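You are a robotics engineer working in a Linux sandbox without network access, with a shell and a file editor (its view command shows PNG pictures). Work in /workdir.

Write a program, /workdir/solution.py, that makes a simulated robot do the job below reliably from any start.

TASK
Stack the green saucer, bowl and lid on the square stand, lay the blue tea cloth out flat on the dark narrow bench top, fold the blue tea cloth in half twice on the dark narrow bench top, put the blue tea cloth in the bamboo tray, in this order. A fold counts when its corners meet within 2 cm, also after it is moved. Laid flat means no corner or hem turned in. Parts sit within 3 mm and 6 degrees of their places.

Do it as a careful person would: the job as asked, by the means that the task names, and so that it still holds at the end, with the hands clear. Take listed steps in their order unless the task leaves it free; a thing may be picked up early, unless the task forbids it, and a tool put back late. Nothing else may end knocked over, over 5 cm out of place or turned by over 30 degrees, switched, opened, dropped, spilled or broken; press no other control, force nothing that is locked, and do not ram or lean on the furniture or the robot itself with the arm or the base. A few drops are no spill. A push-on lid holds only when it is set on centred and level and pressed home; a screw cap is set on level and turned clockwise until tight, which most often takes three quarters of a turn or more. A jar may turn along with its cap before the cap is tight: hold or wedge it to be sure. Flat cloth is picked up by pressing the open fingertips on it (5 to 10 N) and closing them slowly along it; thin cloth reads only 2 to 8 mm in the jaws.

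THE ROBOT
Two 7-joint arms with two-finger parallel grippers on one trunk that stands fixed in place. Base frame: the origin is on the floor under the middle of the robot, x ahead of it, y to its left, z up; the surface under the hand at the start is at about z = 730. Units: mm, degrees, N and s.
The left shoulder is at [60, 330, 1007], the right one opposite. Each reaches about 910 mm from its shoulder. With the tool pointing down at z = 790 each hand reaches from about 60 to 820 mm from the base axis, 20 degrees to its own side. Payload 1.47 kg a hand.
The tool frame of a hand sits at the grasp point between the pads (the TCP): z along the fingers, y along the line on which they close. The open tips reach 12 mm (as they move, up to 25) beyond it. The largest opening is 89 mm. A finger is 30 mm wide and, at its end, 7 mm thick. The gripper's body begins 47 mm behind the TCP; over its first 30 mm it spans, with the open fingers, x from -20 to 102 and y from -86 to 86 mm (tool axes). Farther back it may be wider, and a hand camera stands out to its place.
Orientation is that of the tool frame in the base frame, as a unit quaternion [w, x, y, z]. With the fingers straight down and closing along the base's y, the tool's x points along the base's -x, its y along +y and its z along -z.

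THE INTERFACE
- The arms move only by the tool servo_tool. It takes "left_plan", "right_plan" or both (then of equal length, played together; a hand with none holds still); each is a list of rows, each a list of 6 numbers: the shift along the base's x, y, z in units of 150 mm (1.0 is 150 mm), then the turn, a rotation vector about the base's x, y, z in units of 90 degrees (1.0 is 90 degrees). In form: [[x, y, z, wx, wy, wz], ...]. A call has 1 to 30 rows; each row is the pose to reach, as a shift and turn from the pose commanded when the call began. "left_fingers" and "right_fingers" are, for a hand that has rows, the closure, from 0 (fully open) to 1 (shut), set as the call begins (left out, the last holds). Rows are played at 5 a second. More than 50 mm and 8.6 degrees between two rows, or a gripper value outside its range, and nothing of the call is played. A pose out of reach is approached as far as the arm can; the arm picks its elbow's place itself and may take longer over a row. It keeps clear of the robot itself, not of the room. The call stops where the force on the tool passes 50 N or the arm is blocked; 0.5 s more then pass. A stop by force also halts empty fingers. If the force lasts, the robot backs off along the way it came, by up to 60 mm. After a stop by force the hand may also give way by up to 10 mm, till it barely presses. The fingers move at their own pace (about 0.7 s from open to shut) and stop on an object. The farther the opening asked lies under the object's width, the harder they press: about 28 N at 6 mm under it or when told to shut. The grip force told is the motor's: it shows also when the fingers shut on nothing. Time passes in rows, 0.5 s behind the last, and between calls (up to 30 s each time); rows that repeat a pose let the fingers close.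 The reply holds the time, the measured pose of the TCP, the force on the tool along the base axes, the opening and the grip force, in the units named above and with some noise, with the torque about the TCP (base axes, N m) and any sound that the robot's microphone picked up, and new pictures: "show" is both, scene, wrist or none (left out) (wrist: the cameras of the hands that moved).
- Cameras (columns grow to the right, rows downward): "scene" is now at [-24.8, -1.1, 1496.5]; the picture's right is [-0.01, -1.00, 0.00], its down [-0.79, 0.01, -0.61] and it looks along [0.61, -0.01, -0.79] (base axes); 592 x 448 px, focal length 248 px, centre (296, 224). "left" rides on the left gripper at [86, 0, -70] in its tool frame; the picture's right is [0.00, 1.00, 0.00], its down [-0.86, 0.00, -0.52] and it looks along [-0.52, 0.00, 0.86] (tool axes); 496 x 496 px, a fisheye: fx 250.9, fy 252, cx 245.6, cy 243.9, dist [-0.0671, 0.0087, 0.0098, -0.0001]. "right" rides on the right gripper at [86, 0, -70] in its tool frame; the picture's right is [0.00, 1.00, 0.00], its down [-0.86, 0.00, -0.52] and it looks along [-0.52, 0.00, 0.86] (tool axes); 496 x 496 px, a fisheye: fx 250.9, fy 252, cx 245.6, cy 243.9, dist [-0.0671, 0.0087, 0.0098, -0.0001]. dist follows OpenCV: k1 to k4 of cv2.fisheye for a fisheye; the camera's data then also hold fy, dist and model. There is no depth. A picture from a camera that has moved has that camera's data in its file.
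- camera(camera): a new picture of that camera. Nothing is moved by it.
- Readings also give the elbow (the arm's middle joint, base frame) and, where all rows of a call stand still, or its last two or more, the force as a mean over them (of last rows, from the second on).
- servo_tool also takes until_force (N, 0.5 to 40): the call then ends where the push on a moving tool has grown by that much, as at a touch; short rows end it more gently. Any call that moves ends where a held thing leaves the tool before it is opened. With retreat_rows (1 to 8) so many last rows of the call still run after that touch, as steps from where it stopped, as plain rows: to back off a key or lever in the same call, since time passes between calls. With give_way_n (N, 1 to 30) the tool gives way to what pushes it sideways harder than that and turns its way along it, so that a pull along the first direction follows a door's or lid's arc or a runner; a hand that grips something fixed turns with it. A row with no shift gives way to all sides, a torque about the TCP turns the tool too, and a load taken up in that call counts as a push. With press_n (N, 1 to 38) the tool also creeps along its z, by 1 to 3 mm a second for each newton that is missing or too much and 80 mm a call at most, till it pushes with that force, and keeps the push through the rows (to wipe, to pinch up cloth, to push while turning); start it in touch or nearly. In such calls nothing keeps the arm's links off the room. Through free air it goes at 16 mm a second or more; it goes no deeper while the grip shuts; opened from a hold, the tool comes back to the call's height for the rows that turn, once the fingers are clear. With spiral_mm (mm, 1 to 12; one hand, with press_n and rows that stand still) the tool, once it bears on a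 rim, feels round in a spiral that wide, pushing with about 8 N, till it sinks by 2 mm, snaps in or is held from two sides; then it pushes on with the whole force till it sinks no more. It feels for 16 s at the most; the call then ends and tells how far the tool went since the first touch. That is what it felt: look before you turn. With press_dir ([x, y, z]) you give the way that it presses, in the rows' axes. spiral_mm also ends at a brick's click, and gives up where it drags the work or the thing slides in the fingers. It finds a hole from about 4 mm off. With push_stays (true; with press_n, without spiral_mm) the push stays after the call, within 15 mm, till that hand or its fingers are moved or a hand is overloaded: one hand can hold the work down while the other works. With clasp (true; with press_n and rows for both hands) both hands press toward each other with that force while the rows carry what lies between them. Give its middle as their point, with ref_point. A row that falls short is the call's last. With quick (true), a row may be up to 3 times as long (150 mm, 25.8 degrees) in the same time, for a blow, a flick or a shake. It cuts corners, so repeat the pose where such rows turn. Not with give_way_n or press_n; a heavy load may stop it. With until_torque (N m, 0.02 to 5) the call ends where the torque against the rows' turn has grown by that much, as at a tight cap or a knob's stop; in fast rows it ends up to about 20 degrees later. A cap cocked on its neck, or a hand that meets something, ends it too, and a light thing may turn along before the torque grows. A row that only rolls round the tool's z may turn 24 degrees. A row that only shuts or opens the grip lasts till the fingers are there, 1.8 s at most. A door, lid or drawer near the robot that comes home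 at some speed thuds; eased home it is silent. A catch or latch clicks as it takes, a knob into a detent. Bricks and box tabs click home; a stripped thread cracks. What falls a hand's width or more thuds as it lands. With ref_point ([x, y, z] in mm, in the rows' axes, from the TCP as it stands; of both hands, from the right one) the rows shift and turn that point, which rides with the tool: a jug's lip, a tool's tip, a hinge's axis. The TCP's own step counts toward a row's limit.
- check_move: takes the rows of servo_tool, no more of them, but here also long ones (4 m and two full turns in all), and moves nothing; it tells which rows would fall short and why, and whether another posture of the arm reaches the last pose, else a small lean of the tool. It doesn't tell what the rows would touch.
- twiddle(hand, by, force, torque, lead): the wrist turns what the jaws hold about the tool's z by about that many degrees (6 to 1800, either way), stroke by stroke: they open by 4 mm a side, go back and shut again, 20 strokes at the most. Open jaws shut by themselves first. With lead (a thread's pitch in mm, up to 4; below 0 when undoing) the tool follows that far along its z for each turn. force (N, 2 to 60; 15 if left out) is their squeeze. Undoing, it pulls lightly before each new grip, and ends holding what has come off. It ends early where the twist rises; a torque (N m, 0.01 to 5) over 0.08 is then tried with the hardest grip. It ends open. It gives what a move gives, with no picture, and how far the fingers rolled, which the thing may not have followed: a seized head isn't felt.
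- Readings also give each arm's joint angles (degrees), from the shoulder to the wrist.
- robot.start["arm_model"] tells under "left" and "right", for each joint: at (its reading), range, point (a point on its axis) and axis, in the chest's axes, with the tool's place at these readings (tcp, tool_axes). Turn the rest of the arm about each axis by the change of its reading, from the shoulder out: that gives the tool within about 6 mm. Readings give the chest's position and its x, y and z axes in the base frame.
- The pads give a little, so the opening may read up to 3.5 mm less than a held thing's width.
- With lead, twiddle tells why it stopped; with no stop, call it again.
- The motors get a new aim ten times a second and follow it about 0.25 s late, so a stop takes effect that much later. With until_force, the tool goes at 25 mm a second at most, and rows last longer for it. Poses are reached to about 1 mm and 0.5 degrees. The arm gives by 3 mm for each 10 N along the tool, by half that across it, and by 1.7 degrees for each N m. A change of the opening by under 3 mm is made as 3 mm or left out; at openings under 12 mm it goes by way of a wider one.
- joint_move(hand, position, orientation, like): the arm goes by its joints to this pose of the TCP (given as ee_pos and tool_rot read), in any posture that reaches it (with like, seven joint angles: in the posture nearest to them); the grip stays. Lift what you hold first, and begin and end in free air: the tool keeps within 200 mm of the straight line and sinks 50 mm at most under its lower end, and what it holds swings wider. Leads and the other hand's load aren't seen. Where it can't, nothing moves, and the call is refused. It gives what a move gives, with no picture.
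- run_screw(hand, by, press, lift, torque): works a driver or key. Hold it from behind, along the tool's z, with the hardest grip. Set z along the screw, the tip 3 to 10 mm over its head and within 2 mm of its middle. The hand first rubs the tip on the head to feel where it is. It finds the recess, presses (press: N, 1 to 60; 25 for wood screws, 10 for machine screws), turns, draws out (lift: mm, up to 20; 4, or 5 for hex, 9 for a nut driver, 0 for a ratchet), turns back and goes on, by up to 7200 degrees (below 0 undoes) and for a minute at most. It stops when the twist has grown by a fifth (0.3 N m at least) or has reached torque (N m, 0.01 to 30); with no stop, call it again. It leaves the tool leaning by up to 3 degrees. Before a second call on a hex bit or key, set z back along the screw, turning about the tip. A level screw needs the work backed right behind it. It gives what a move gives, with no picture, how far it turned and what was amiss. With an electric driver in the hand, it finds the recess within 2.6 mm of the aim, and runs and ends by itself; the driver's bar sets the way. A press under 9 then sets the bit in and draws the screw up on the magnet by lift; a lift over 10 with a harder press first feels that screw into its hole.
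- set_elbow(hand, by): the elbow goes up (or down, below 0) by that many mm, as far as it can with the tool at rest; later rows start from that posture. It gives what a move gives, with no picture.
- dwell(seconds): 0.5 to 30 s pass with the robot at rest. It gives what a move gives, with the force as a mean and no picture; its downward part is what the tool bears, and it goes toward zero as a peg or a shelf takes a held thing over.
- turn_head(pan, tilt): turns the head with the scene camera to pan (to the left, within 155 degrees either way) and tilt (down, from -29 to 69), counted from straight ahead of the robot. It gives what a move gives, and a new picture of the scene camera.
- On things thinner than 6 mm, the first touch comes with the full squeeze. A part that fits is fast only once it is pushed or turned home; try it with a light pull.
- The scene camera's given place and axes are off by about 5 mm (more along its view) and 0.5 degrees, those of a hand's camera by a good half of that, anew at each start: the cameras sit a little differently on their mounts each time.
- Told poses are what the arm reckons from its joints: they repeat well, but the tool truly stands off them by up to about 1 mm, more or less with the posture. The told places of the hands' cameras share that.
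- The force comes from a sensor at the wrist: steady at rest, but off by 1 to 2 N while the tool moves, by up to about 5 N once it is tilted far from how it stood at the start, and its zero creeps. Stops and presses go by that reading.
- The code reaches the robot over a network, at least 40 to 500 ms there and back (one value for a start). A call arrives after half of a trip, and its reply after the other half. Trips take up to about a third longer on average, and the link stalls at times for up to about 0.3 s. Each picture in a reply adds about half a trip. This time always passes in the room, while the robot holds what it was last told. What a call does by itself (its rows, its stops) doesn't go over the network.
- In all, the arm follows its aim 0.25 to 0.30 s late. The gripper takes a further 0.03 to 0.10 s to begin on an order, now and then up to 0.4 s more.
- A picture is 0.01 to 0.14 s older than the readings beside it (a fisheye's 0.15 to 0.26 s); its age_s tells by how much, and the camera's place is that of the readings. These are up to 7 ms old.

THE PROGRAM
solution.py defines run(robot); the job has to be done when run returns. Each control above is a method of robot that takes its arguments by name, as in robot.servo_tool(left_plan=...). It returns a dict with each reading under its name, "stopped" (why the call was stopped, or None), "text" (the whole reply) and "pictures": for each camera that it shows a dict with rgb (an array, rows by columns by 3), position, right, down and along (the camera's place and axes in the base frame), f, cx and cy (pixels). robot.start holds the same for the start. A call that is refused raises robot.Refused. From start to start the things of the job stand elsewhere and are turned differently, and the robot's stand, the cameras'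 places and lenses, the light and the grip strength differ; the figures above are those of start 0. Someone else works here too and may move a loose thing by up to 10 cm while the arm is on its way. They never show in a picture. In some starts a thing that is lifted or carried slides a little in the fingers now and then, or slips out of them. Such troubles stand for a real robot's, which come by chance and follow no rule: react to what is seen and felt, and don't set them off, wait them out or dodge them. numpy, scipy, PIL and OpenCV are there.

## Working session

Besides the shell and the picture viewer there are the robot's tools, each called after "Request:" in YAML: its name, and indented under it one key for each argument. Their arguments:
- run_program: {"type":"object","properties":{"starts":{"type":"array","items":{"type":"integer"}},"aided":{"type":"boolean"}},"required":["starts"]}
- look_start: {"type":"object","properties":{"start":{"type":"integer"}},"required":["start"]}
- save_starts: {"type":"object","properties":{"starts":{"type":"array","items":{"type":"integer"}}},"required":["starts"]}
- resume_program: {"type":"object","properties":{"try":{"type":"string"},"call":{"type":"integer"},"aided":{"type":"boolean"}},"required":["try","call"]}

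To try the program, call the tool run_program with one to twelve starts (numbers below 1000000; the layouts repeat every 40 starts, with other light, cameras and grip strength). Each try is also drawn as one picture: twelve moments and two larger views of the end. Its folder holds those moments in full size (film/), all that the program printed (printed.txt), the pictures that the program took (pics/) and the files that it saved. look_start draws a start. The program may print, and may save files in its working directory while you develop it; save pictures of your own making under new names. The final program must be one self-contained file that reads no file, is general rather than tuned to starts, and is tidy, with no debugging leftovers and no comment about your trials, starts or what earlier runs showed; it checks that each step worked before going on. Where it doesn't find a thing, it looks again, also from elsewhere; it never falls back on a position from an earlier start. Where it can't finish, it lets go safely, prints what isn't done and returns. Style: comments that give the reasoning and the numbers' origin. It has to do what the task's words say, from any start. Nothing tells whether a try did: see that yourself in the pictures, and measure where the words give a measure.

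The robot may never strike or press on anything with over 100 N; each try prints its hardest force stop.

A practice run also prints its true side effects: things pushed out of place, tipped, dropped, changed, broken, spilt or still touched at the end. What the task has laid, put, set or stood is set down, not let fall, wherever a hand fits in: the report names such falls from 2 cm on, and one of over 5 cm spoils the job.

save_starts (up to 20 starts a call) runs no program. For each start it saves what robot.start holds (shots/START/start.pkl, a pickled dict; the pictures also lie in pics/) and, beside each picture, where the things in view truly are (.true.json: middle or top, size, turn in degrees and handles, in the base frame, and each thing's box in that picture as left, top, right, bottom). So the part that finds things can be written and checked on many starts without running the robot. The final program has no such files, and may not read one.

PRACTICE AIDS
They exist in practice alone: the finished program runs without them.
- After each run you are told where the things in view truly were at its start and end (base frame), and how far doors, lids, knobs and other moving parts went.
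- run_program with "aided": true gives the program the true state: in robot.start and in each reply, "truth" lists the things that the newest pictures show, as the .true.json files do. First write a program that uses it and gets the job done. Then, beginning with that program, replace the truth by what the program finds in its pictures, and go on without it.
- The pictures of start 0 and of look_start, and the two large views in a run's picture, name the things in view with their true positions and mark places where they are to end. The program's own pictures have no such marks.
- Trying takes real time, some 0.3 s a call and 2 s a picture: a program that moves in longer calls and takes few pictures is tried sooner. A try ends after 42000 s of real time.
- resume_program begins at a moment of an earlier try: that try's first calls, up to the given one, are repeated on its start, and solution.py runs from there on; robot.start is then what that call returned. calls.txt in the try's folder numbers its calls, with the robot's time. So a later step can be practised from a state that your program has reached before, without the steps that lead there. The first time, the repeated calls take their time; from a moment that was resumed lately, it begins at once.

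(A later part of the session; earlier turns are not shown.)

```bash
cd /workdir && cat src/e_bench.py src/f_stack.py
```

```text
# ---------------------------------------------------------------- working over the bench

class Bench:
    """The arms, their cameras, and what has been found on the bench so far."""

    TRAVEL_Z = 850.0        # fingertips clear the finished stack (810) and the heap of cloth

    def __init__(self, robot):
        self.robot = robot
        self.arms = Arms(robot)
        self.offset = {hand: np.zeros(3) for hand in HANDS}
        self.wall = np.inf
        self.stand = self.tray = None
        self.parts = {}

    @property
    def edge(self):
        return self.wall - BENCH_DEPTH

    # ---- keeping clear

    def room(self, hand, p, gap=MAX_GAP, ignore=None):
        """The least margin in mm that a pose leaves to the wall, the tea set and the ends of the arm's ranges."""
        finger = gap / 2
        hull = np.array([(x, side * y, z) for side in (-1, 1) for x, y, z in (
            (-15, finger + 8, 20), (15, finger + 8, 20), (0, finger + 22, -20),       # fingers
            (-20, 86, -47), (-20, 0, -47), (40, 86, -47), (102, 86, -47), (102, 0, -47),   # body
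            (115, 30, -90), (-50, 30, -130))])                                        # camera, wrist
        points = tcp_of(p) + hull @ axes_of(p).T
        margins = [self.wall - points[:, 0].max()]
        for part, place in self.parts.items():
            if part is not ignore:
                margins.append(np.maximum(norm(points[:, :2] - place[:2]) - part.radius,
                                          points[:, 2] - place[2] - part.height).min())
        low, high = yaw_range(hand, p[:2])
        # Three mm for a degree: the joint's end may be neared, the furniture may not.
        margins.append(20 + 3 * min(p[3] - low, high - p[3]))
        return min(margins)

    def best_yaw(self, hand, poses_at, liked, **options):
        """The yaw nearest to `liked` of those at which all of poses_at(yaw) have room."""
        def worth(yaw):
            return min(25, *(self.room(hand, p, **options) for p in poses_at(yaw))) - abs(yaw - liked) / 100
        return max(SIDE[hand] * np.arange(-40.0, 400.0, 5.0), key=worth)

    def travel(self, hand, target, z=TRAVEL_Z, **options):
        """Go to a pose at height z or above; the hand turns only where it is well off the wall."""
        here = self.arms.at[hand]
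        z = max(z, min(here[2], target[2]))
        ends = [raised(p, max(z - p[2], 0)) for p in (here, target)]
        if abs(target[3] - here[3]) > 10:
            back = [p - [max(p[0] - self.wall + 150, 0), 0, 0, 0, 0, 0] for p in ends]
            ends[1:1] = back
        way = [within_reach(hand, p) for p in ends] + [target]
        trouble = self.arms.go(hand, *way, hold=1, **options)
        if trouble == "out of reach":
            trouble = self.arms.go(hand, *way[-2:], hold=1)
        return trouble

    def park(self, hand):
        """Take a hand out of the other's way and view."""
        here = self.arms.at[hand]
        rest = pose((400, 380 * SIDE[hand]), 970, SIDE[hand] * np.clip(SIDE[hand] * here[3], 60, 300))
        if norm((here - rest)[:3]) > 5:
            self.travel(hand, rest, z=900)
            self.arms.settle_posture(hand, rest)

    # ---- looking

    def picture(self, hand):
        return View(self.robot.camera(camera=hand)["pictures"][hand], self.offset[hand])

    def look(self, hand, xy, z, yaw=None, ahead=10):
        """A picture of a place from fingertip height z. The view is freest 10 degrees ahead of straight down."""
        past = CAMERA[0] - np.tan(np.radians(ahead)) * (z + TIP - CAMERA[2] - BENCH_Z)

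        def poses_at(yaw):
            return [within_reach(hand, pose(np.asarray(xy[:2]) + unit(yaw) * past, z, yaw))]

        yaw = self.best_yaw(hand, poses_at, self.arms.at[hand][3] if yaw is None else yaw)
        self.travel(hand, poses_at(yaw)[0])
        return self.picture(hand)

    def search(self, hand, name, find, near=None):
        """Look for a thing where it was, and then from above all along the hand's side of the bench."""
        lookouts = [(min(self.wall - 240, 660), SIDE[hand] * y) for y in (280, 420, 140, 0, 560)]
        for xy in ([] if near is None else [near]) + lookouts:
            found = find(self.look(hand, xy, 940, 90 * SIDE[hand]))
            if found is not None:
                return found
        raise Failed(f"the {name} was not found")

    def calibrate(self, hand, thing, outline_at, z):
        """Measure the camera's offset on a square thing, and return where that is.

        From opposite yaws a sideways offset shifts the thing opposite ways, and
        an offset in height changes its size.
        """
        views, seen = [], []
        first = self.arms.at[hand][3]
        for yaw in sorted((90 * SIDE[hand], 270 * SIDE[hand]), key=lambda yaw: abs(yaw - first)):
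            views.append(self.look(hand, thing.place, z, yaw))
            place, support = views[-1].fit(outline_at(thing.yaw), thing.place, 10, depth=9)
            if support < 0.4:
                return None
            seen.append(place - thing.place)
        terms = np.vstack([np.hstack([np.eye(3)[:, :2], -view.axes.T]) for view in views])
        solution = np.linalg.lstsq(terms, np.concatenate(seen), rcond=None)[0]
        self.offset[hand] = self.offset[hand] + solution[2:]
        return Square(thing.place + [solution[0], solution[1], 0], thing.yaw)

    def measure(self, hand, name, find, outline_at, z):
        """Find a square thing and calibrate on it; start over if it is moved meanwhile."""
        for _ in range(3):
            thing = self.calibrate(hand, self.search(hand, name, lambda view: find(view, self.wall)), outline_at, z)
            if thing is not None:
                return thing
        raise Failed(f"the {name} could not be measured")

    def survey(self):
        """Bring the arms into a known posture and find the bench, the tray, the stand and the parts."""
        self.arms.move({hand: [pose((350, 280 * SIDE[hand]), 1000, self.arms.at[hand][3])] for hand in HANDS})
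        for hand in HANDS:
            self.arms.settle_posture(hand, pose((380, 330 * SIDE[hand]), 1000, 90 * SIDE[hand]))
        wall = find_wall(self.picture("left")) or find_wall(self.picture("right")) \
            or find_wall(self.look("left", (420, 150), 960))
        if wall is None:
            raise Failed("the bench was not found")
        self.wall = wall
        self.tray = self.measure("right", "tray", find_tray, tray_outline, 900)
        self.wall = find_wall(self.picture("right")) or wall
        self.park("right")
        self.stand = self.measure("left", "stand", find_stand, stand_outline, 850)
        view = self.look("left", (self.wall - 240, self.stand.place[1] + 110), 940, 90)
        for part in PARTS:
            place = find_part(view, self.wall, part, self.stand.place)
            self.parts[part] = self.search_part(part) if place is None else place

    def search_part(self, part):
        return self.search("left", part.name, lambda view: find_part(view, self.wall, part, self.stand.place),
                           self.parts.get(part))

    def locate_tray(self):
        self.tray = self.search("right", "tray", lambda view: find_tray(view, self.wall), self.tray.place)


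# ---------------------------------------------------------------- stacking

class Stacker:
    """Stacks the parts with the left hand, on whose side they stand."""

    HAND = "left"
    CENTRED = 2.4       # of the 3 mm allowed; the rest is left for the measurement's error
    LEVEL = 4.0         # of the 6 degrees allowed
    PAST = 68.0         # with the TCP so far past the stand's middle, the camera sees it beside the held part

    def __init__(self, bench):
        self.bench = bench
        self.arms = bench.arms
        self.stacked = []
        self.in_hand = None     # the held part's foot in the tool frame
        self.grip = None        # the pose at which it was gripped

    def holds(self, part):
        return abs(self.arms.gap(self.HAND) - part.grip_width) < 4.5

    @staticmethod
    def gripping(part, place, yaw, lean):
        """The pose at which the hand holds a part whose foot is at `place`."""
        p = pose(place, place[2] + part.grip_height, yaw, lean)
        p[:3] += TIP * axes_of(p)[:, 2]
        return p

    def carrying(self, foot, yaw):
        """The pose that brings the held part's foot to this place. Only want of reach tilts it."""
        turn = yaw - self.grip[3]
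        lean = self.grip[4:] @ [unit(turn), unit(turn + 90)]
        p = within_reach(self.HAND, pose(foot, foot[2], yaw, lean))
        p[:3] += foot - (tcp_of(p) + axes_of(p) @ self.in_hand)
        return p

    def pick_up(self, part):
        """Grip the part where it is seen from just above. Returns whether it is held."""
        bench, arms, hand = self.bench, self.arms, self.HAND
        place, opening = bench.parts[part], min(part.grip_width + 22, MAX_GAP)
        # The part stays level only if the hand keeps its lean, so lean enough for both ends of the way.
        lean = max((lean_to_reach(hand, p[:2], 790) for p in (place, bench.stand.place)), key=norm)
        # A lean about the line of the jaws keeps them at one height.
        liked = bearing(lean) + 15 if norm(lean) > 2 else 90
        yaw = bench.best_yaw(hand, lambda yaw: [self.gripping(part, place, yaw, lean)], liked, gap=opening, ignore=part)
        bench.travel(hand, raised(self.gripping(part, place, yaw, lean), 75), gap=opening)
        view = bench.picture(hand)
        seen, support = view.fit(part.outline, place, 12)
        if support < 0.6:
            seen, _, support = view.fit_tilted(part.outline, place)
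        dev_pick(part, seen, support)  # DEV
        if support < 0.5:
            return False
        bench.parts[part] = seen
        self.grip = self.gripping(part, seen, yaw, lean)
        self.in_hand = (seen - tcp_of(self.grip)) @ axes_of(self.grip)
        arms.go(hand, raised(self.grip, 38))
        if not arms.go(hand, self.grip, step=10, until_force=8):
            # It may have been moved while the hand came down.
            now, _, support = bench.picture(hand).fit_tilted(part.outline, seen)
            if support > 0.4 and norm((now - seen)[:2]) < 8:
                # 6 mm under its width is the full grip; shut further, empty fingers would grow down into the bench.
                arms.stay([hand], 4, gap=max(part.grip_width - 9, 12))
                if self.holds(part):
                    return True
        self.let_go(part)
        return False

    def open(self, part):
        self.arms.stay([self.HAND], 4, gap=min(part.grip_width + 22, MAX_GAP))

    def let_go(self, part):
        self.open(part)
        self.arms.go(self.HAND, within_reach(self.HAND, raised(self.arms.at[self.HAND], 60)))

    def clearance(self, part, start, end):
        """The lowest height of the held part's foot that clears all that stands along a way."""
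        way = np.linspace(start[:2], end[:2], 30)
        things = [(self.bench.stand.place, STAND_WIDTH / np.sqrt(2), STAND_HEIGHT)] + [
            (place, other.radius, other.height) for other, place in self.bench.parts.items() if other is not part]
        return 12 + max([BENCH_Z] + [place[2] + height for place, radius, height in things
                                     if norm(way - place[:2]).min() < radius + part.radius + 30])

    def carry(self, part, xy, liked):
        """Bring the held part over a place, as low as each leg of the way allows: if it slips, it falls little."""
        bench, hand = self.bench, self.HAND
        start = self.arms.at[hand][:2]
        z = self.clearance(part, xy, xy)
        yaw = bench.best_yaw(hand, lambda yaw: [self.carrying(np.append(xy, z), yaw)], liked,
                             gap=part.grip_width, ignore=part)
        way = np.linspace(start, xy, 20)
        last_low = [p for p in way[1:] if self.clearance(part, start, p) < z - 20][-1:]
        for p in last_low:
            target = self.carrying(np.append(p, self.clearance(part, start, p)), self.arms.at[hand][3])
            if bench.room(hand, target, part.grip_width, part) > 10:
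                bench.travel(hand, target, z=target[2], step=25)
        if self.holds(part):
            z = self.clearance(part, self.arms.at[hand], xy)
            target = self.carrying(np.append(xy, z), yaw)
            bench.travel(hand, target, z=target[2], step=25)
        return z, yaw

    def lower(self, part, foot, yaw):
        """Lower the held part until it touches. Returns how far above `foot` that was."""
        self.arms.go(self.HAND, self.carrying(foot + [0, 0, 11], yaw), step=20, hold=1)
        self.arms.go(self.HAND, self.carrying(foot - [0, 0, 8], yaw), step=1.2, until_force=3)
        self.bench.parts[part] = foot
        return self.arms.at[self.HAND][2] - self.carrying(foot, yaw)[2]

    def sees_stand(self, view):
        """Whether the stand is about where it was; notes its exact place."""
        stand = self.bench.stand
        place, support = view.fit(square(STAND_WIDTH, stand.yaw, STAND_HEIGHT), stand.place, 9)
        if support > 0.25 and not self.stacked:
            # The bare recess is a sharper mark than the sides.
            place = max((place, support), view.fit(stand_outline(stand.yaw), place, 2), key=lambda fit: fit[1])[0]
        dev_stand(place, support)  # DEV
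        if support > 0.25:
            self.follow_stand(Square(place, stand.yaw))
        return support > 0.25

    def follow_stand(self, stand):
        for part in self.stacked:
            self.bench.parts[part] = self.bench.parts[part] + stand.place - self.bench.stand.place
        self.bench.stand = stand

    def locate_stand(self):
        """Find the stand anew. Once its recess is covered, the topmost part leads to it."""
        bench = self.bench

        def find(view):
            if not self.stacked:
                return find_stand(view, bench.wall)
            top = self.stacked[-1]
            place, support = view.fit(top.outline, bench.stand.place + [0, 0, top.seat], 115)
            sides = fit_square(view, lambda yaw: square(STAND_WIDTH, yaw, STAND_HEIGHT), place, np.arange(0, 90, 2.0), 3)
            return best_of([sides], 0.25) if support > 0.5 else None

        self.follow_stand(bench.search(self.HAND, "stand", find, bench.stand.place))

    def under(self):
        """The places on which the next part has to be centred: the stand and the part below."""
        return [self.bench.stand.place] + [self.bench.parts[part] for part in self.stacked[-1:]]

    def set_down(self, part, spare_place):
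        """Put the held part on its seat. Returns whether it sank into it."""
        bench, arms, hand = self.bench, self.arms, self.HAND
        for _ in range(3):
            z, yaw = self.carry(part, bench.stand.place[:2] + self.PAST * unit(90), 90)
            if not self.holds(part):
                return False
            view = bench.picture(hand)
            if self.sees_stand(view):
                break
            self.locate_stand()
        else:
            raise Failed("the stand could not be made out from close by")

        # The part may have slid in the fingers. Measured in one picture with its seat, the camera's errors cancel.
        now = arms.measured(hand)
        foot, tilt, support = view.fit_tilted(part.outline, tcp_of(now) + axes_of(now) @ self.in_hand)
        dev_hand(part, foot, tilt, support, yaw, (foot - tcp_of(now)) @ axes_of(now) - self.in_hand)  # DEV
        if support > 0.45:
            self.in_hand = (foot - tcp_of(now)) @ axes_of(now) + [part.lip, 0, 0]
            if tilt > self.LEVEL + 1:
                # The grip keeps a tilt; on the bare bench the part rights itself.
                self.lower(part, spare_place, self.carry(part, spare_place[:2], yaw)[1])
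                return False

        seat = np.append(np.mean(self.under(), axis=0)[:2], BENCH_Z + part.seat)
        arms.go(hand, self.carrying(np.append(seat[:2], z), yaw), step=20)
        if not self.holds(part):
            return False
        high = self.lower(part, seat, yaw)
        dprint('   down %.1f' % high)  # DEV
        if high < 3:
            return True
        # It bears on the rim of its 5 mm deep recess, which has 1.5 mm of play: circle lightly till it drops in.
        radii = np.concatenate([np.linspace(1, 3, 12), np.linspace(3, 0, 6)])
        arms.go(hand, *[arms.at[hand] + [*(r * unit(60 * i)), 0, 0, 0, 0] for i, r in enumerate(radii)], press_n=2.5)
        self.open(part)
        bench.parts[part], tilt, support = bench.picture(hand).fit_tilted(part.outline, seat)
        dprint('   tilt %.1f %.2f' % (tilt, support))  # DEV
        return support > 0.4 and tilt < self.LEVEL

    def centred(self, part):
        """Whether the part sits in the middle, seen from straight above where heights don't distort."""
        bench = self.bench
        view = bench.look(self.HAND, bench.stand.place, 850, 90, ahead=0)
        if not self.sees_stand(view):
            return False
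        place, support = view.fit(part.outline, bench.stand.place + [0, 0, part.seat], 8)
        dprint('   check', np.round(place - bench.stand.place, 1), round(support, 2))  # DEV
        bench.parts[part] = place
        return support > 0.5 and all(norm((place - other)[:2]) < self.CENTRED for other in self.under())

    def stack(self, part):
        bench, spare_place = self.bench, None
        for _ in range(8):
            if self.pick_up(part):
                if spare_place is None:
                    spare_place = np.append(bench.parts[part][:2], BENCH_Z)
                seated = self.set_down(part, spare_place)
                self.let_go(part)
                if seated and self.centred(part):
                    self.stacked.append(part)
                    return
            bench.parts[part] = bench.search_part(part)
        raise Failed(f"the {part.name} could not be centred on the stand")

    def push_heading(self, wanted):
        """The way square to the stand's side that is best to push on, and the nearest way to `wanted` that it can go.

        It doesn't turn as long as the push through its middle passes between the two fingertips.
        """
        square_on = wanted + wrap(self.bench.stand.yaw - wanted, 90)
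        return square_on, square_on + np.clip(wanted - square_on, -25, 25)

    def push_stand(self, goal):
        """Slide the stand with its stack to a place. Returns whether it got there."""
        bench, arms, hand, gap = self.bench, self.arms, self.HAND, 85
        for _ in range(3):
            way = goal - bench.stand.place[:2]
            if norm(way) < 15:
                break
            yaw, heading = self.push_heading(bearing(way) % 360)
            touching = bench.stand.place[:2] - (STAND_WIDTH / 2 + 15) * unit(yaw)     # 15: half a finger's width
            ends = touching - 8 * unit(yaw), touching, touching + (way @ unit(heading)) * unit(heading)
            lean = max((lean_to_reach(hand, xy) for xy in ends), key=norm)
            start, *stops = (pose(xy, BENCH_Z + 5 - short_by(gap), yaw, lean) for xy in ends)
            if not (bench.travel(hand, raised(start, 30), gap=gap) or arms.go(hand, start, step=5, until_force=5)):
                arms.go(hand, *stops, step=5, until_force=15)
            self.follow_stand(Square(bench.stand.place + [*(arms.at[hand][:2] - touching), 0], yaw))
            back = arms.at[hand] - [*(10 * unit(yaw)), 0, 0, 0, 0]
            arms.go(hand, back, within_reach(hand, raised(back, 130)), step=20)
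            self.locate_stand()
            dprint('   pushed', (bench.stand.place[:2] - goal).round(), round(bench.stand.yaw % 90))  # DEV
        return norm(goal - bench.stand.place[:2]) < 25

    def make_room(self, by):
        """Move the stand away from the tray; if it can't go straight, rather toward the bench's middle."""
        place = self.bench.stand.place[:2]
        heading = self.push_heading(90 + 10 * np.sign(place[0] - self.bench.edge - BENCH_DEPTH / 2))[1]
        self.push_stand(place + by * unit(heading) / unit(heading)[1])
```

```bash
cd /workdir && cat src/g_hands.py src/j_job.py src/z_log.py; cat mk.sh dev/full.py
```

```text
# ---------------------------------------------------------------- handling the cloth

LAYING_YAW = {"left": 90.0, "right": -270.0}    # jaws along x, and both cameras on the side away from the stack
PINCH_OPENING = 36.0


class Disturbed(Exception):
    """The cloth was moved, missed or lost in the middle of a step: it has to be looked at again."""


class Spoilt(Exception):
    """A fold has gone wrong: the cloth has to be laid flat again."""


def outside(points, thing, width):
    """How far each of some points is outside a square thing."""
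    return np.abs((points - thing.place[:2]) @ unit(thing.yaw + np.array([0, 90]))).max(-1) - width / 2


class ClothHands:
    """What the hands can do with the cloth."""

    def __init__(self, bench):
        self.bench = bench
        self.arms = bench.arms
        self.expected = None    # about where the cloth is

    def lane(self):
        """The y range that is free between the tray and the stand."""
        def half(thing, width):
            return width / 2 * np.abs(unit(thing.yaw)).sum()
        tray, stand = self.bench.tray, self.bench.stand
        return tray.place[1] + half(tray, TRAY_WIDTH), stand.place[1] - half(stand, STAND_WIDTH)

    def room(self, hand, p, gap):
        """Like Bench.room, for fingers that go down to the bench: they also have to miss the stand and the tray's rim."""
        bench = self.bench
        tips = p[:2] + np.array([(x, y * (gap / 2 + 8)) for x in (-15, 15) for y in (-1, 1)]) @ axes_of(p)[:2, :2].T
        rim = max(outside(tips, bench.tray, TRAY_WIDTH).min(), -outside(tips, bench.tray, TRAY_INSIDE).max())
        return min(bench.room(hand, p, gap), 3 + outside(tips, bench.stand, STAND_WIDTH).min(), 3 + rim,
                   10 + tips[:, 0].min() - bench.edge)

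    def see(self, hand, z=BENCH_Z + 1, height=940):
        """The cloth's whole outline, seen from above."""
        dev_bound()  # DEV
        bench = self.bench
        bench.park(OTHER[hand])
        if self.arms.twisted(hand):
            bench.park(hand)
        if self.expected is None:
            self.expected = np.array([bench.wall - 200, np.mean(self.lane())])
        for _ in range(3):
            cloth = find_cloth(bench.look(hand, self.expected, height, LAYING_YAW[hand]), bench.wall, z)
            if cloth is None:
                cloth = bench.search(hand, "cloth", lambda view: find_cloth(view, bench.wall, z))
            self.expected, height = cloth.middle, 950
            if cloth.whole:
                break
        dev_cloth(cloth)  # DEV
        return cloth

    def move(self, ways, **options):
        trouble = self.arms.move(ways, **options)
        if trouble:
            raise Disturbed(trouble)

    def ways(self, stops):
        """Poses of both hands in their planes of y, at stops of (mm from the front edge, height, lean along x)."""
        at, edge = self.arms.at, self.bench.edge
        return {hand: [within_reach(hand, pose((edge + x, at[hand][1]), BENCH_Z + z, at[hand][3], (lean, at[hand][5])))
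                       for x, z, lean in stops] for hand in HANDS}

    def follow(self, stops, **options):
        self.move(self.ways(stops), **options)

    def touch(self, poses, opening, force, seen=None):
        """Bring the fingertips down on the cloth and press. Two hands turn well apart, and then close in.

        If a smooth cloth was `seen`, a last picture from just above it has to agree; a heap gives way too soon for that.
        """
        if min(self.room(hand, p, opening) for hand, p in poses.items()) < 0:
            raise Disturbed("there is no room for the hands")
        over = {hand: within_reach(hand, raised(p, 110)) for hand, p in poses.items()}
        wide = max(150 - norm((poses["left"] - poses["right"])[:2]) / 2, 0) if len(poses) == 2 else 0
        for hand, p in over.items():
            if self.bench.travel(hand, within_reach(hand, p + [0, SIDE[hand] * wide, 0, 0, 0, 0]), gap=opening):
                raise Disturbed("a hand did not get over the cloth")
        self.move({hand: [over[hand], raised(p, 9 - short_by(opening))] for hand, p in poses.items()}, step=25, hold=1)
        if seen and not seen.shows_in(self.bench.picture(next(iter(poses)))):
            raise Disturbed("the cloth was moved")
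        if not self.press(poses, force):
            raise Disturbed("the fingers did not get down to the cloth")

    def press(self, hands, force):
        """A light press creeps slowly, so wait till it is felt. Returns whether it was."""
        for _ in range(4):
            self.arms.stay(hands, 6, press_n=force, push_stays=True)
            if all(self.arms.push(hand) > 0.6 * force for hand in hands):
                return True
        dprint('   press', [(self.arms.readings[h + '_contact_force'], self.arms.at[h].round(1)) for h in hands])  # DEV
        return False

    def slide(self, shifts, force, turns=None, step=9, push_stays=False):
        """Draw the cloth over the bench under the pressing fingertips, which grip it better than the bench does."""
        self.move({hand: [within_reach(hand, self.arms.at[hand] + [*shift, 0, turns[hand] if turns else 0, 0, 0])]
                   for hand, shift in shifts.items()}, step=step, press_n=force, push_stays=push_stays)
        if not push_stays:
            self.withdraw(shifts)

    def pinch(self, poses, seen=None):
        """Gather a pleat between the fingertips under pressure."""
        self.touch(poses, PINCH_OPENING, 7, seen)
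        self.arms.stay(poses, 4, press_n=7, gap=0)
        self.tighten(poses, 4)

    def tighten(self, hands, rise):
        """Fingers that bear on the bench don't shut wholly, so rise a little and shut them again."""
        arms = self.arms
        arms.move({hand: [raised(arms.at[hand], rise)] for hand in hands}, hold=2, gap=0)
        for hand in hands:
            arms.sync(hand)
        dev_state('pinched')  # DEV
        self.check_held(hands)

    def holds(self, hand):
        return 0.8 < self.arms.gap(hand) < 14

    def check_held(self, hands):
        if not all(self.holds(hand) for hand in hands):
            raise Disturbed("the fingers are empty")

    def withdraw(self, hands):
        at = self.arms.at
        self.arms.move({hand: [raised(at[hand], 40), within_reach(hand, raised(at[hand], 130))] for hand in hands}, step=25)

    def trail(self, hand):
        """Lay down a cloth that one hand holds. Drawn over the front edge, it doesn't bunch."""
        edge, lane, yaw = self.bench.edge, np.mean(self.lane()), self.arms.at[hand][3]
        yaw = np.clip(yaw, yaw_range(hand, (edge + 260, lane))[0] + 25, yaw_range(hand, (edge, lane))[1] - 25)
        stops = [(120, 330), (10, 330), (10, 215), (110, 135), (240, 60), (270, 20)]
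        self.arms.go(hand, within_reach(hand, pose(self.arms.at[hand], BENCH_Z + 250, self.arms.at[hand][3])),
                     *[within_reach(hand, pose((edge + x, lane), BENCH_Z + z, yaw)) for x, z in stops], step=22, hold=1)
        self.arms.stay([hand], 4, gap=40)
        self.withdraw([hand])
        self.expected = np.array([edge + 150, lane])

    def let_go(self):
        """After a mishap, set down on the bench whatever is still held, and raise the hands."""
        arms, bench = self.arms, self.bench
        # Let go near the front edge, a cloth that hangs over it would slide to the floor.
        lifted = [hand for hand in HANDS if self.holds(hand)
                  and (arms.at[hand][2] > BENCH_Z + 30 or arms.at[hand][0] < bench.edge + 110)][:1]
        for hand in HANDS:
            if hand not in lifted:
                arms.stay([hand], 3, gap=40)
                if arms.at[hand][2] < bench.TRAVEL_Z:
                    self.withdraw([hand])
        for hand in lifted:
            bench.park(OTHER[hand])
            self.trail(hand)


# ---------------------------------------------------------------- the job

class Job:
    """The steps in their order, and which of them are still to do."""

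    STEPS = ("stack the tea set", "lay the cloth flat", "fold the cloth twice", "put the cloth in the tray")
    LANE = 298.0    # the cloth's side, and what it may lie off the middle or askew

    def __init__(self, robot):
        self.bench = Bench(robot)
        self.stacker, self.hands = Stacker(self.bench), ClothHands(self.bench)
        self.left_to_do = list(self.STEPS)
        self.stand_was = None   # where the stand has to be put back

    def stack(self):
        self.bench.survey()
        for part in PARTS:
            self.stacker.stack(part)
        self.left_to_do = list(self.STEPS[1:])

    def make_room(self):
        missing = self.LANE - np.ptp(self.hands.lane())
        if missing > 0:
            if self.stand_was is None:
                self.stand_was = self.bench.stand.place[:2]
            self.bench.park("right")
            self.stacker.make_room(missing + 20)

    def do_cloth(self):
        for _ in range(3):
            self.left_to_do = list(self.STEPS[1:])
            self.make_room()
            folder = Folder(self.hands)
            try:
                flat = Spreader(self.hands).spread()
                self.left_to_do.pop(0)
                packet = folder.second_fold(folder.first_fold(flat))
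                self.left_to_do.pop(0)
                self.bench.locate_tray()
                folder.store(packet)
                self.left_to_do.pop(0)
                return
            except Spoilt:
                print("The folds are not neat; laying the cloth flat again.")
                dprint('  !! SPOILT'); raise Failed('dev bound')  # DEV
        raise Failed("the cloth's folds did not come out neat")

    def clear_up(self):
        """Put the stand back if it was in the way, and take the hands off the bench."""
        self.bench.park("right")
        if self.stand_was is not None:
            self.stacker.locate_stand()
            if not self.stacker.push_stand(self.stand_was):
                self.left_to_do.append("put the stand back")
        self.bench.park("left")


def run(robot):
    job = Job(robot)
    try:
        job.stack()
        job.do_cloth()
        job.clear_up()
    except (Failed, robot.Refused) as trouble:
        print(f"Stopping: {trouble}.")
        job.hands.let_go()
    print("Not done: " + "; ".join(job.left_to_do) + "." if job.left_to_do else "The job is done.")


# ================= development only =================
import pickle, time as _time
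LOG = []
def truth(rep):
    t = rep.get('truth') or []
    if isinstance(t, dict): t = t.get('things', t)
    return {x['name']: x for x in t}
TRUE = {}
class Spy:
    def __init__(s, robot):
        s._r = robot; s.start = robot.start; s.Refused = robot.Refused; s.n = 0; s.state = dict(robot.start)
        TRUE.update(truth(robot.start))
    def __getattr__(s, name):
        f = getattr(s._r, name)
        def g(**kw):
            if BEN[0] is not None: STATES[s.n]=snapshot(BEN[0])
            rep = f(**kw); s.n += 1
            s.state.update({k: v for k, v in rep.items() if k != 'pictures'})
            TRUE.update(truth(rep))
            bad = [l for l in rep.get('text', '').split('\n') if 'out of reach' in l]
            if name != 'check_move' and (rep.get('stopped') or bad) and 'as was asked' not in str(rep.get('stopped')): dprint('   [%d] %s' % (s.n, str(rep.get('stopped') or bad[0])[:170]))
            if rep.get('pictures'):
                LOG.append(dict(n=s.n, tag=TAG[0], pictures=rep['pictures'], truth=truth(rep), state={k: v for k, v in s.state.items() if k.startswith(('left_', 'right_', 'clock'))}))
            return rep
        return g
TAG = ['']
BEN=[None]; STATES={}
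def snapshot(B):
    return dict(wall=B.wall,offset={h:list(v) for h,v in B.offset.items()},stand=B.stand and [list(B.stand.place),B.stand.yaw],tray=B.tray and [list(B.tray.place),B.tray.yaw],at={h:list(v) for h,v in B.arms.at.items()})
def save_log():
    if BEN[0] is not None: STATES[SPY[0].n]=snapshot(BEN[0])
    pickle.dump(LOG, open('log.pkl', 'wb')); pickle.dump(STATES, open('states.pkl','wb'))
NAME={'green saucer':'green saucer','bowl':'brewing bowl','lid':'brewing bowl lid'}
def _tr(part):
    t=TRUE.get(NAME[part.name]); return t and np.array(t['centre'],float)-[0,0,part.height/2]
def dev_pick(part,seen,support):
    t=_tr(part)
    if t is not None and (support<.6 or norm(seen-t)>2.5): dprint('   hover err',np.round(seen-t,1),'%.2f'%support)
_ST=[0]
def dev_stand(place,support):
    t=TRUE.get('square brewing stand')
    if t: _ST[0]=place[:2]-t['centre'][:2]
    if support<.35 or norm(np.atleast_1d(_ST[0]))>2: dprint('   stand err',np.round(_ST[0],1),'%.2f'%support)
def dev_hand(part,foot,tilt,support,yaw,slid):
    t=_tr(part); o=''
    if t is not None:
        e=foot-t; e[:2]-=_ST[0]; o='rel err along %.1f across %.1f z %.1f'%(e[:2]@unit(yaw),e[:2]@unit(yaw+90),e[2])
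    dprint('   HAND',part.name,o,'tilt %.1f %.2f'%(tilt,support),'slid',np.round(slid,1))

_DF=[None]
def dprint(*a):
    if _DF[0] is None: _DF[0]=open('dev.txt','w')
    print(*a,file=_DF[0],flush=True)
    if a and str(a[0]).startswith('  !!'): _NB[0]+=1
_NB=[0]; _T0=_time.time(); LIMIT=[2300,4]
def dev_bound():
    if _time.time()-_T0>LIMIT[0] or _NB[0]>LIMIT[1]: raise Failed('dev bound')
np.set_printoptions(precision=1,suppress=True,linewidth=200)
SPY=[None]
def tc(): return TRUE.get('blue tea cloth')
def dev_state(tag,extra=''):
    s=SPY[0].state; c=tc(); o=''
    if c:
        C=np.array(c['own_corners']); o=' '.join('%.0f,%.0f,%.0f'%(p[0],p[1],p[2]-730) for p in C)+' top%.0f op%.2f'%(c['top_z']-730,c['lies_open'])
        D=sorted(norm(C[i]-C[j]) for i in range(4) for j in range(i))
        if D[0]>150: o+=' L '+' '.join('%.0f'%v for v in norm(C-np.roll(C,-1,0)))+' D %.0f %.0f'%(norm(C[0]-C[2]),norm(C[1]-C[3]))
        if D[1]<60: o+=' PAIRS %.0f %.0f'%(D[0],D[1]) if D[5]>100 else ' SPREAD %.1f'%D[5]
    dprint(' #%d %-7s gap %.1f %.1f |'%(SPY[0].n,tag,s['left_finger_gap'],s['right_finger_gap']),o,extra)
def dev_cloth(cloth):
    LOG[-1]['offset']=cloth.view.place-np.array(cloth.view.picture['position']); LOG[-1]['see']=cloth.z
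    dev_state('see'+('' if cloth.whole else '-cut'),'| d %.0f %.0f w %.0f %.0f dent %.1f'%(*cloth.depths,*cloth.widths,cloth.dent))
def quick_survey(robot):
    robot=Spy(robot); SPY[0]=robot
    B=Bench(robot); TAG[0]='survey'; BEN[0]=B
    B.search_part=lambda p: None; B.search_part=lambda p: np.zeros(3)
    if STATE:
        robot.n=STATE['n']; B.wall=STATE['wall']; B.offset={h:np.array(v) for h,v in STATE['offset'].items()}
        B.stand,B.tray=(Square(np.array(STATE[k][0]),STATE[k][1]) for k in('stand','tray')); B.arms.at={h:np.array(v) for h,v in STATE['at'].items()}
    else: B.survey()
    B.parts={p:B.stand.place+[0,0,p.seat] for p in PARTS}
    dprint('edge %.0f'%B.edge,'offset',B.offset,'calls',robot.n); TAG[0]='cloth'
    return robot,B

STAGES=[False]
def dev_stage(hands):
    if STAGES[0]: dev_state('stage',' '.join('F%.0f'%SPY[0].state[h+'_contact_force'][2] for h in hands))
def dev_stack():
    try: return 'stack '+' '.join('%.1f/%s'%(norm(np.subtract(TRUE[n]['centre'],TRUE['square brewing stand']['centre'])[:2]),TRUE[n]['tilt']) for n in NAME.values())
    except KeyError: return ''
MAXLAYS=4
import os as _os
STARTNO=int(_os.getcwd().split('start')[-1]) if 'start' in _os.getcwd() else 0
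#!/bin/bash
# mk.sh NAME [run_dir call]
cat src/[a-y]_*.py src/z_log.py dev/$1.py > solution.py
if [ -n "$2" ]; then python3 - >> solution.py <<P
import pickle,json
s=pickle.load(open('runs/$2/states.pkl','rb'))[$3]; s['n']=$3
print('STATE='+json.dumps(s,default=float))
P
else echo "STATE=None" >> solution.py; fi
python3 -m py_compile solution.py
_run=run
def run(robot):
    t0=_time.time()
    robot=Spy(robot); SPY[0]=robot
    J0=Job.stack
    def stack(self):
        B=BEN[0]=self.bench
        if STATE:
            robot.n=STATE['n']; B.wall=STATE['wall']; B.offset={h:np.array(v) for h,v in STATE['offset'].items()}
            B.stand,B.tray=(Square(np.array(STATE[k][0]),STATE[k][1]) for k in('stand','tray')); B.arms.at={h:np.array(v) for h,v in STATE['at'].items()}
            B.parts={p:B.stand.place+[0,0,p.seat] for p in PARTS}; self.stacker.stacked=list(PARTS)
        else: J0(self)
        dprint('STACKED #%d edge %.0f lane %.0f %.0f'%(robot.n,B.edge,*self.hands.lane()), dev_stack())
    Job.stack=stack
    try: _run(robot)
    finally:
        dev_state('END',dev_stack()+' real %.0f'%(_time.time()-t0)); save_log()
```

```bash
cd /workdir && cat src/h_spread.py
```

```text
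# ---------------------------------------------------------------- laying the cloth flat

class Grip(NamedTuple):
    """Where to pinch a corner, and the direction in which the hem to be held up leaves it."""
    place: np.ndarray
    hem: float


class Spreader:
    """Holds the cloth up by two neighbouring corners, draws it onto the bench over the front edge and smooths it.

    The edge straightens the hem that hangs free. If a grip was not at a real
    corner, the cloth still ends more open than it was, and the next round does better.
    """

    ALONG = 17.0        # from the corner to the pinch along the hem: half a finger's width
    FLAP = 50.0         # from the hem to the pinch: long enough to be laid out and then pressed on
    MARGIN = 12.0       # from the bench's front edge to the flat cloth
    SPAN = CLOTH - 2 * ALONG - 3
    AWKWARD = 30.0      # the most that a pair of pinches may be, as plan() counts it

    def __init__(self, hands):
        self.hands, self.bench, self.arms = hands, hands.bench, hands.arms
        self.tried = []     # tips that have been pinched; if a place comes up again, that try led nowhere
        self.slides = 0     # pulls and turns since the cloth was last laid

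    def grip_at(self, cloth, corner, side, inset, opening):
        hem = corner.sides[side]
        inward = hem[::-1] * ([-1, 1] if side == 0 else [1, -1])
        along = self.ALONG + 2 + inset * max(corner.sides[0] @ corner.sides[1], 0)
        # Where a fold cuts the corner off, go on along the hem till both fingertips are on the cloth.
        places = corner.place + (along + np.arange(0, 45, 5))[:, None] * hem + (inset + 2) * inward
        return Grip(max(places, key=lambda place: min(4, *(cloth.inside(place + way * opening / 2 * inward) for way in (-1, 1)))),
                    bearing(hem))

    def pairs(self, cloth, turned):
        """Pairs of tips, the likeliest to be neighbouring corners first: their worth, the tips and the hem's length."""
        tips, pairs = cloth.tips(), []
        for a, b in product(tips, tips):
            span, arc = norm(a.place - b.place), (b.arc - a.arc) % len(cloth.outline)
            if 115 < span < FULL + 25 and arc < len(cloth.outline) / 2 + 30:
                # The stripes cross the hem between a striped and a plain corner, and run along that between like ones.
                real = (min(a.likeness, b.likeness) > 0.55
                        and (a.crossed == 0, b.crossed == 1) == (a.striped != b.striped,) * 2)
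                worth = a.likeness + b.likeness + 0.3 * real + 0.3 * np.exp(-((arc - CLOTH) / 70) ** 2) + span / 1000
                # The far side is the handiest; but a fault that the last lay left there only falls out if it hangs free.
                far = unit(bearing(b.place - a.place))[1]
                worth += 0.25 * far - 0.75 * (turned and far > 0.7) - 0.3 * min(self.stale(a), self.stale(b))
                pairs.append((worth, a, b, CLOTH if real else min(arc + 5, CLOTH)))
        return sorted(pairs, key=lambda pair: -pair[0])

    def stale(self, tip):
        return sum(norm(tip.place - place) < 10 for place in self.tried)

    def options(self, hand, grip, opening):
        """The best few ways to take a grip: their worth, the pose, and the yaw at which the hem then runs along y."""
        end = (self.bench.edge + CLOTH - self.FLAP, np.mean(self.hands.lane()) + SIDE[hand] * self.SPAN / 2)
        turn = wrap(-90 * SIDE[hand] - grip.hem)
        found = []
        for square_on in (90 * SIDE[hand] - turn, 270 * SIDE[hand] - turn):
            for yaw in square_on + np.array([0, -10, 10, -20, 20]):
                for lean in (0, -6, 6, -11, 11, -16, 16):   # for reach, or to keep the wrists apart
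                    p = within_reach(hand, pose(grip.place, BENCH_Z, yaw, lean * unit(yaw)))
                    room = min(self.hands.room(hand, p, opening),
                               self.bench.room(hand, pose(end, BENCH_Z + 20, yaw + turn), PINCH_OPENING))
                    # A pinch gathers nothing if one fingertip is 5 mm higher than the other.
                    uneven = opening * np.radians(p[4:] @ unit(yaw + 90))
                    worth = (3 * min(room - 8, 0) + 10 * min(room - 4, 0) - 2 * uneven ** 2 - norm(p[4:]) ** 2 / 30
                             - abs(yaw - square_on) / 4)
                    found.append((worth, p, yaw + turn))
        return sorted(found, key=lambda option: -option[0])[:22]

    def plan(self, cloth, a, b, inset, opening):
        """The best way to take two tips: how awkward it is, the poses, and the yaws at which the hem runs along y."""
        best, gaps = (np.inf, None, None), dict.fromkeys(HANDS, PINCH_OPENING)
        if unit(bearing(b.place - a.place))[1] < -0.5:
            return best     # on the near side the arms would have to cross
        for left, right in product(self.options("left", self.grip_at(cloth, b, 1, inset, opening), opening),
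                                   self.options("right", self.grip_at(cloth, a, 0, inset, opening), opening)):
            worths, poses, yaws = (dict(zip(HANDS, column)) for column in zip(left, right))
            awkward = -sum(worths.values())
            if awkward < best[0]:
                # The robot blocks its arms at some 40 mm from each other. On the way down they are still in the open.
                over = {hand: within_reach(hand, raised(p, 120)) for hand, p in poses.items()}
                awkward += 2 * max(42 - apart(poses, gaps), 32 - apart(over, gaps), 0)
                if opening and awkward < min(best[0], self.AWKWARD):
                    awkward += 3 * max(28 - min(apart(stop, dict.fromkeys(HANDS, 0)) for stop in self.swing(poses, yaws)), 0)
                best = min(best, (awkward, poses, yaws), key=lambda plan: plan[0])
        return best

    def middle(self):
        """The place where both hands have the most room and reach."""
        return np.array([self.bench.edge + 145, np.mean(self.hands.lane())])

    def fetch(self, cloth, turn=0.0):
        """Slide the whole cloth to the middle, and turn it on the way."""
        hands, goal = self.hands, self.middle()
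        inner = cloth.outline.mean(0)
        hand = min(HANDS, key=lambda hand: norm(inner - SHOULDER[hand]))
        lean = lean_to_reach(hand, inner)
        yaw = self.bench.best_yaw(hand, lambda yaw: [pose(inner, BENCH_Z, yaw, lean), pose(goal, BENCH_Z, yaw + turn, lean)],
                                  90 * SIDE[hand], gap=55)
        dprint('  fetch', (goal - cloth.middle).round(), round(turn))  # DEV
        self.bench.park(OTHER[hand])
        hands.touch({hand: pose(inner, BENCH_Z + 8, yaw, lean)}, 55, 4)
        hands.slide({hand: goal - cloth.middle}, 4, {hand: turn})
        hands.expected = goal

    def pull_apart(self, poses, yaws, length):
        """Press on two tips and draw the hem between them straight, along x or y. That makes room for two pinches."""
        across, centre = (poses["left"] - poses["right"])[:2], (poses["left"] + poses["right"])[:2] / 2
        heading = 90 * round(bearing(across) % 360 / 90) % 360
        along, outward = unit(heading), unit(heading - 90)
        # Neither tip may move toward the rest of the cloth: pushed, it would buckle.
        out = min((centre - self.middle()) @ outward + abs(across @ outward) / 2 + 5, 125)
        centre = self.middle() + out * outward + [15 * abs(along[0]), 0]
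        dprint('  pull', *(p[[0, 1, 3]].round() for p in poses.values()), 'to %.0f' % length)  # DEV
        self.hands.touch(poses, 0, 4)
        self.hands.slide({hand: centre + SIDE[hand] * (length / 2 - self.ALONG - 2) * along - p[:2] for hand, p in poses.items()},
                         4, {hand: yaws[hand] + heading - 90 - p[3] for hand, p in poses.items()}, step=6)

    def swing(self, start, yaws):
        """Poses that lift two pinched corners till the cloth hangs free, swing them into line with y and stretch the hem."""
        across, middle = (start["left"] - start["right"])[:2], (start["left"] + start["right"])[:2] / 2
        span, above = min(norm(across), self.SPAN), (min(middle[0], self.bench.edge + 150), np.mean(self.hands.lane()))

        def line(share, span=span, leaning=1):
            heading = bearing(across) + share * wrap(90 - bearing(across))
            centre = middle + share * (above - middle)
            # Swinging on the way up keeps the nearer hand from rising into the other's forearm.
            z = BENCH_Z + CLOTH - np.interp(share, (0, 0.3, 0.65, 1), (200, 100, 30, 0))
            return {hand: within_reach(hand, pose(
                centre + SIDE[hand] * span / 2 * unit(heading), z, p[3] + share * (yaws[hand] - p[3]),
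                leaning * p[4:] @ unit(bearing(across)) * unit(heading))) for hand, p in start.items()}

        return [line(share) for share in np.linspace(0, 1, 7)] + [line(1, self.SPAN, 0)]

    def hold_up(self, yaws):
        *stops, taut = self.swing(dict(self.arms.at), yaws)
        self.hands.move({hand: [stop[hand] for stop in stops] for hand in HANDS}, step=25, hold=1)
        # Points that are nearer to each other than two corners come taut sooner.
        self.arms.move({hand: [taut[hand]] for hand in HANDS}, step=2.5, until_force=3)
        dev_state('taut')  # DEV
        self.hands.check_held(HANDS)

    def lay(self):
        """Lay the flap beyond the pinches on the front of the bench, and draw the rest up over the edge by it."""
        hands, edge = self.hands, self.bench.edge

        def shifts(to):
            return {hand: (edge + to - self.arms.at[hand][0], 0) for hand in HANDS}

        hands.follow([(-15, CLOTH, 0)], step=25, hold=3)
        hands.follow([(-15, 110, 0)], step=20)
        # Leaning and backing off as the flap comes down lays it out ahead. Only near the edge does enough hang to
        # take up the slack. Where the robot's body is in the way, the hands lean less or stay farther in.
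        for x, lean in ((3, 20), (3, 15), (18, 20), (3, 10), (18, 15), (18, 10), (3, 5), (18, 5), (30, 0)):
            stops = [(x + 37, self.FLAP + 12, lean), (x + 33, self.FLAP - 4, lean), (x, 11, lean)]
            if self.arms.reaches(hands.ways(stops + [(x - 5, 11, lean + 1)])):
                break
        dprint('   x %d lean %d' % (x, lean))  # DEV
        hands.follow(stops[:1], step=20)
        hands.follow(stops[1:] + [(45, 11, lean), (50, 7, 0)], step=5, hold=1)
        hands.press(HANDS, 5)
        # The jaws stay shut till more lies on the bench than hangs. Opened under pressure, they undo their own pleats.
        hands.slide(shifts(125), 5, push_stays=True)
        self.arms.stay(HANDS, 5, gap=48, press_n=5)
        dev_state('opened')  # DEV
        hands.slide(shifts(CLOTH - self.FLAP + 30), 3)
        hands.expected = np.array([edge + HALF + 10, np.mean(hands.lane())])

    def smooth(self, cloth):
        """Draw out a pleat by the far hem. The rest of the cloth's weight holds against it."""
        ahead, left = unit(cloth.yaw), unit(cloth.yaw + 90)
        inward = max(self.bench.edge + self.MARGIN + 5 - cloth.corners[:, 0].min(), 0)
        poses, shifts = {}, {}
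        for hand, corner, depth in zip(HANDS, cloth.corners[[2, 1]], cloth.depths):
            offsets = cloth.outline - corner
            hem = offsets[(np.abs(offsets @ left + SIDE[hand] * 24) < 10) & (offsets @ ahead > -40)]
            place = corner - SIDE[hand] * 24 * left + ((np.median(hem @ ahead) if len(hem) else 0) - 17) * ahead
            shifts[hand] = (max(FLAT - depth + 4, 0) + inward) * ahead + 1.5 * SIDE[hand] * left
            poses[hand] = pose(place, BENCH_Z, LAYING_YAW[hand] + cloth.yaw, lean_to_reach(hand, place + shifts[hand]))
        self.hands.touch(poses, 0, 3, cloth)
        self.hands.slide(shifts, 3)
        self.hands.expected = cloth.middle + np.mean(list(shifts.values()), axis=0) / 2

    def press_diagonal(self, cloth, insets):
        """Press on two opposite corners, {index: how far in}. Returns each hand's corner and the way out over it."""
        corners = dict(zip(HANDS, sorted(insets, key=lambda i: -cloth.corners[i][1])))
        ways = {hand: unit(bearing(cloth.corners[i] - cloth.corners[i - 2])) for hand, i in corners.items()}
        self.hands.touch({hand: pose(cloth.corners[i] - insets[i] * ways[hand], BENCH_Z, LAYING_YAW[hand],
                                     lean_to_reach(hand, cloth.corners[i])) for hand, i in corners.items()}, 0, 4, cloth)
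        return corners, ways

    def square_up(self, cloth):
        """Stretch the shorter diagonal: that takes out wrinkles, and a cloth that lies skewed doesn't fold true."""
        first = np.argmin(cloth.diagonals)
        ways = self.press_diagonal(cloth, {first: 35, first + 2: 35})[1]
        # It springs back by about 3 mm at each end.
        pull = max(np.ptp(cloth.diagonals), FULL * np.sqrt(2) - 2 - cloth.diagonals[first]) / 2 + 3
        self.hands.slide({hand: pull * ways[hand] for hand in HANDS}, 4, step=1.5)

    def corner_heights(self, cloth):
        """How far the corners stand up, from their shift between two views. In one view they may well look flat."""
        bench, tips, places = self.bench, [], []
        farthest = min(cloth.middle[0] + 120, bench.wall - 140, 660)    # beyond that the hand would have to lean
        for x in (farthest, farthest - 230):
            view = bench.look("left", (x, cloth.middle[1]), 950, LAYING_YAW["left"])
            outline = (find_cloth(view, bench.wall) or cloth).outline
            tips.append(outline[(outline @ unit(cloth.yaw + np.arange(225, 585, 90))).argmax(0)])
            places.append(view.place)
        return norm(tips[0] - tips[1]) * (places[0][2] - BENCH_Z) / norm(places[0] - places[1])

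    def stroke(self, cloth, corner):
        """Stroke a corner that stands up outward and press it down, while the other hand holds the cloth."""
        corners, ways = self.press_diagonal(cloth, {corner: 65, (corner + 2) % 4: 35})
        hand = min(corners, key=lambda hand: corners[hand] != corner)
        skimming = raised(self.arms.at[hand], 2.5)
        self.hands.move({hand: [skimming, skimming + [*(52 * ways[hand]), 0, 0, 0, 0]]}, step=6)
        self.hands.press([hand], 5)
        self.hands.withdraw(HANDS)

    def relay(self, cloth, turned):
        """Do the next thing toward laying the cloth anew by its likeliest corners. Returns whether it was laid."""
        pairs = self.pairs(cloth, turned)[:5]
        dprint('pairs', ' '.join('%.2f(%.1f %.1f %.0f/%.0f)' % (w, a.likeness, b.likeness, norm(a.place - b.place), L) for w, a, b, L in pairs))  # DEV
        for worth, a, b, length in pairs:
            if worth < pairs[0][0] - 0.35 and self.slides < 3:
                break
            if self.slides < 3 and norm(a.place - b.place) < length - 18:
                awkward, poses, yaws = self.plan(cloth, a, b, 16, 0)
                if awkward < 1.5 * self.AWKWARD:
                    self.slides += 1
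                    return self.pull_apart(poses, yaws, length)
            awkward, poses, yaws = self.plan(cloth, a, b, self.FLAP, PINCH_OPENING)
            dprint('   awkward %.0f' % awkward)  # DEV
            if awkward < self.AWKWARD:
                dprint('  take', *(p[[0, 1, 3, 4, 5]].round() for p in poses.values()))  # DEV
                self.tried += [a.place, b.place]
                self.slides = 0
                self.hands.pinch(poses)
                self.hold_up(yaws)
                self.lay()
                return True
        if pairs and self.slides < 3:
            # The best pair can't be taken as it lies: turn it to the far side.
            self.slides += 1
            _, a, b, _ = pairs[0]
            return self.fetch(cloth, wrap(90 - bearing(b.place - a.place)))
        return self.shake_out(cloth)

    def shake_out(self, cloth):
        """Where two hands find no hold, lift the cloth by one tip and let it down again: that shows other corners."""
        options = [(tip.likeness + worth / 30 - 0.3 * self.stale(tip), tip.place, hand, p)
                   for tip in cloth.tips() for side in (0, 1) for hand in HANDS
                   for worth, p, _ in self.options(hand, self.grip_at(cloth, tip, side, 35, PINCH_OPENING), PINCH_OPENING)[:1]]
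        if not options:
            return self.fetch(cloth)
        _, place, hand, p = max(options, key=lambda option: option[0])
        self.tried.append(place)
        self.slides = 0
        dprint('  shake', hand, p[[0, 1, 3]].round())  # DEV
        self.bench.park(OTHER[hand])
        self.hands.pinch({hand: p})
        self.hands.trail(hand)
        return True

    def take_out(self, cloth):
        """Lift the cloth out of the tray by its top layer, near the corner where the hems end."""
        place = self.bench.tray.place[:2] + np.clip(cloth.middle + 30 - self.bench.tray.place[:2], -45, 45)
        self.bench.park("left")
        self.hands.pinch({"right": within_reach("right", pose(place, BENCH_Z + 10, -135))})
        self.hands.trail("right")

    def improve(self, cloth, patient):
        """Do the next thing for a cloth that lies open, but for a pleat, wrinkles or a raised corner.

        Returns whether there was nothing to do."""
        right, left = self.hands.lane()
        if cloth.corners[:, 1].min() < right - 5 or cloth.corners[:, 1].max() > left + 5:
            self.fetch(cloth, -cloth.yaw)
        elif cloth.depths.min() < FLAT - 12 or cloth.corners[:, 0].min() < self.bench.edge + self.MARGIN:
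            self.smooth(cloth)
        elif not cloth.is_flat() or patient and np.ptp(cloth.diagonals) > 4.5:
            self.square_up(cloth)
        else:
            heights = self.corner_heights(cloth)
            dprint('   heights', heights.round())  # DEV
            if heights.max() < 12:
                return True
            self.stroke(cloth, heights.argmax())
        return False

    def spread(self):
        """Returns the cloth once it is seen to lie flat and square."""
        least, idle, lays = np.inf, 0, 0
        for _ in range(40):
            cloth = self.hands.see("left")
            idle, least = 0 if cloth.flaws() < least - 4 else idle + 1, min(least, cloth.flaws())
            try:
                if outside(cloth.middle, self.bench.tray, TRAY_WIDTH) < 0:
                    self.take_out(cloth)
                elif np.abs(cloth.middle - self.middle()).max() > 60:
                    self.fetch(cloth, -cloth.yaw * cloth.lies_open())
                elif cloth.lies_open() and idle < (4 if cloth.is_flat() else 2):
                    if self.improve(cloth, patient=idle < 2):
                        return cloth
                else:
                    if lays == MAXLAYS: raise Failed('dev bound')  # DEV
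                    if self.relay(cloth, turned=lays > 0 and cloth.dent < 30):
                        least, lays = np.inf, lays + 1
            except Disturbed as trouble:
                print(f"Spreading the cloth: {trouble}; looking again.")
                dprint('  !!', trouble)  # DEV
                self.hands.let_go()
                self.bench.locate_tray()
        raise Failed("the cloth could not be laid flat")
```

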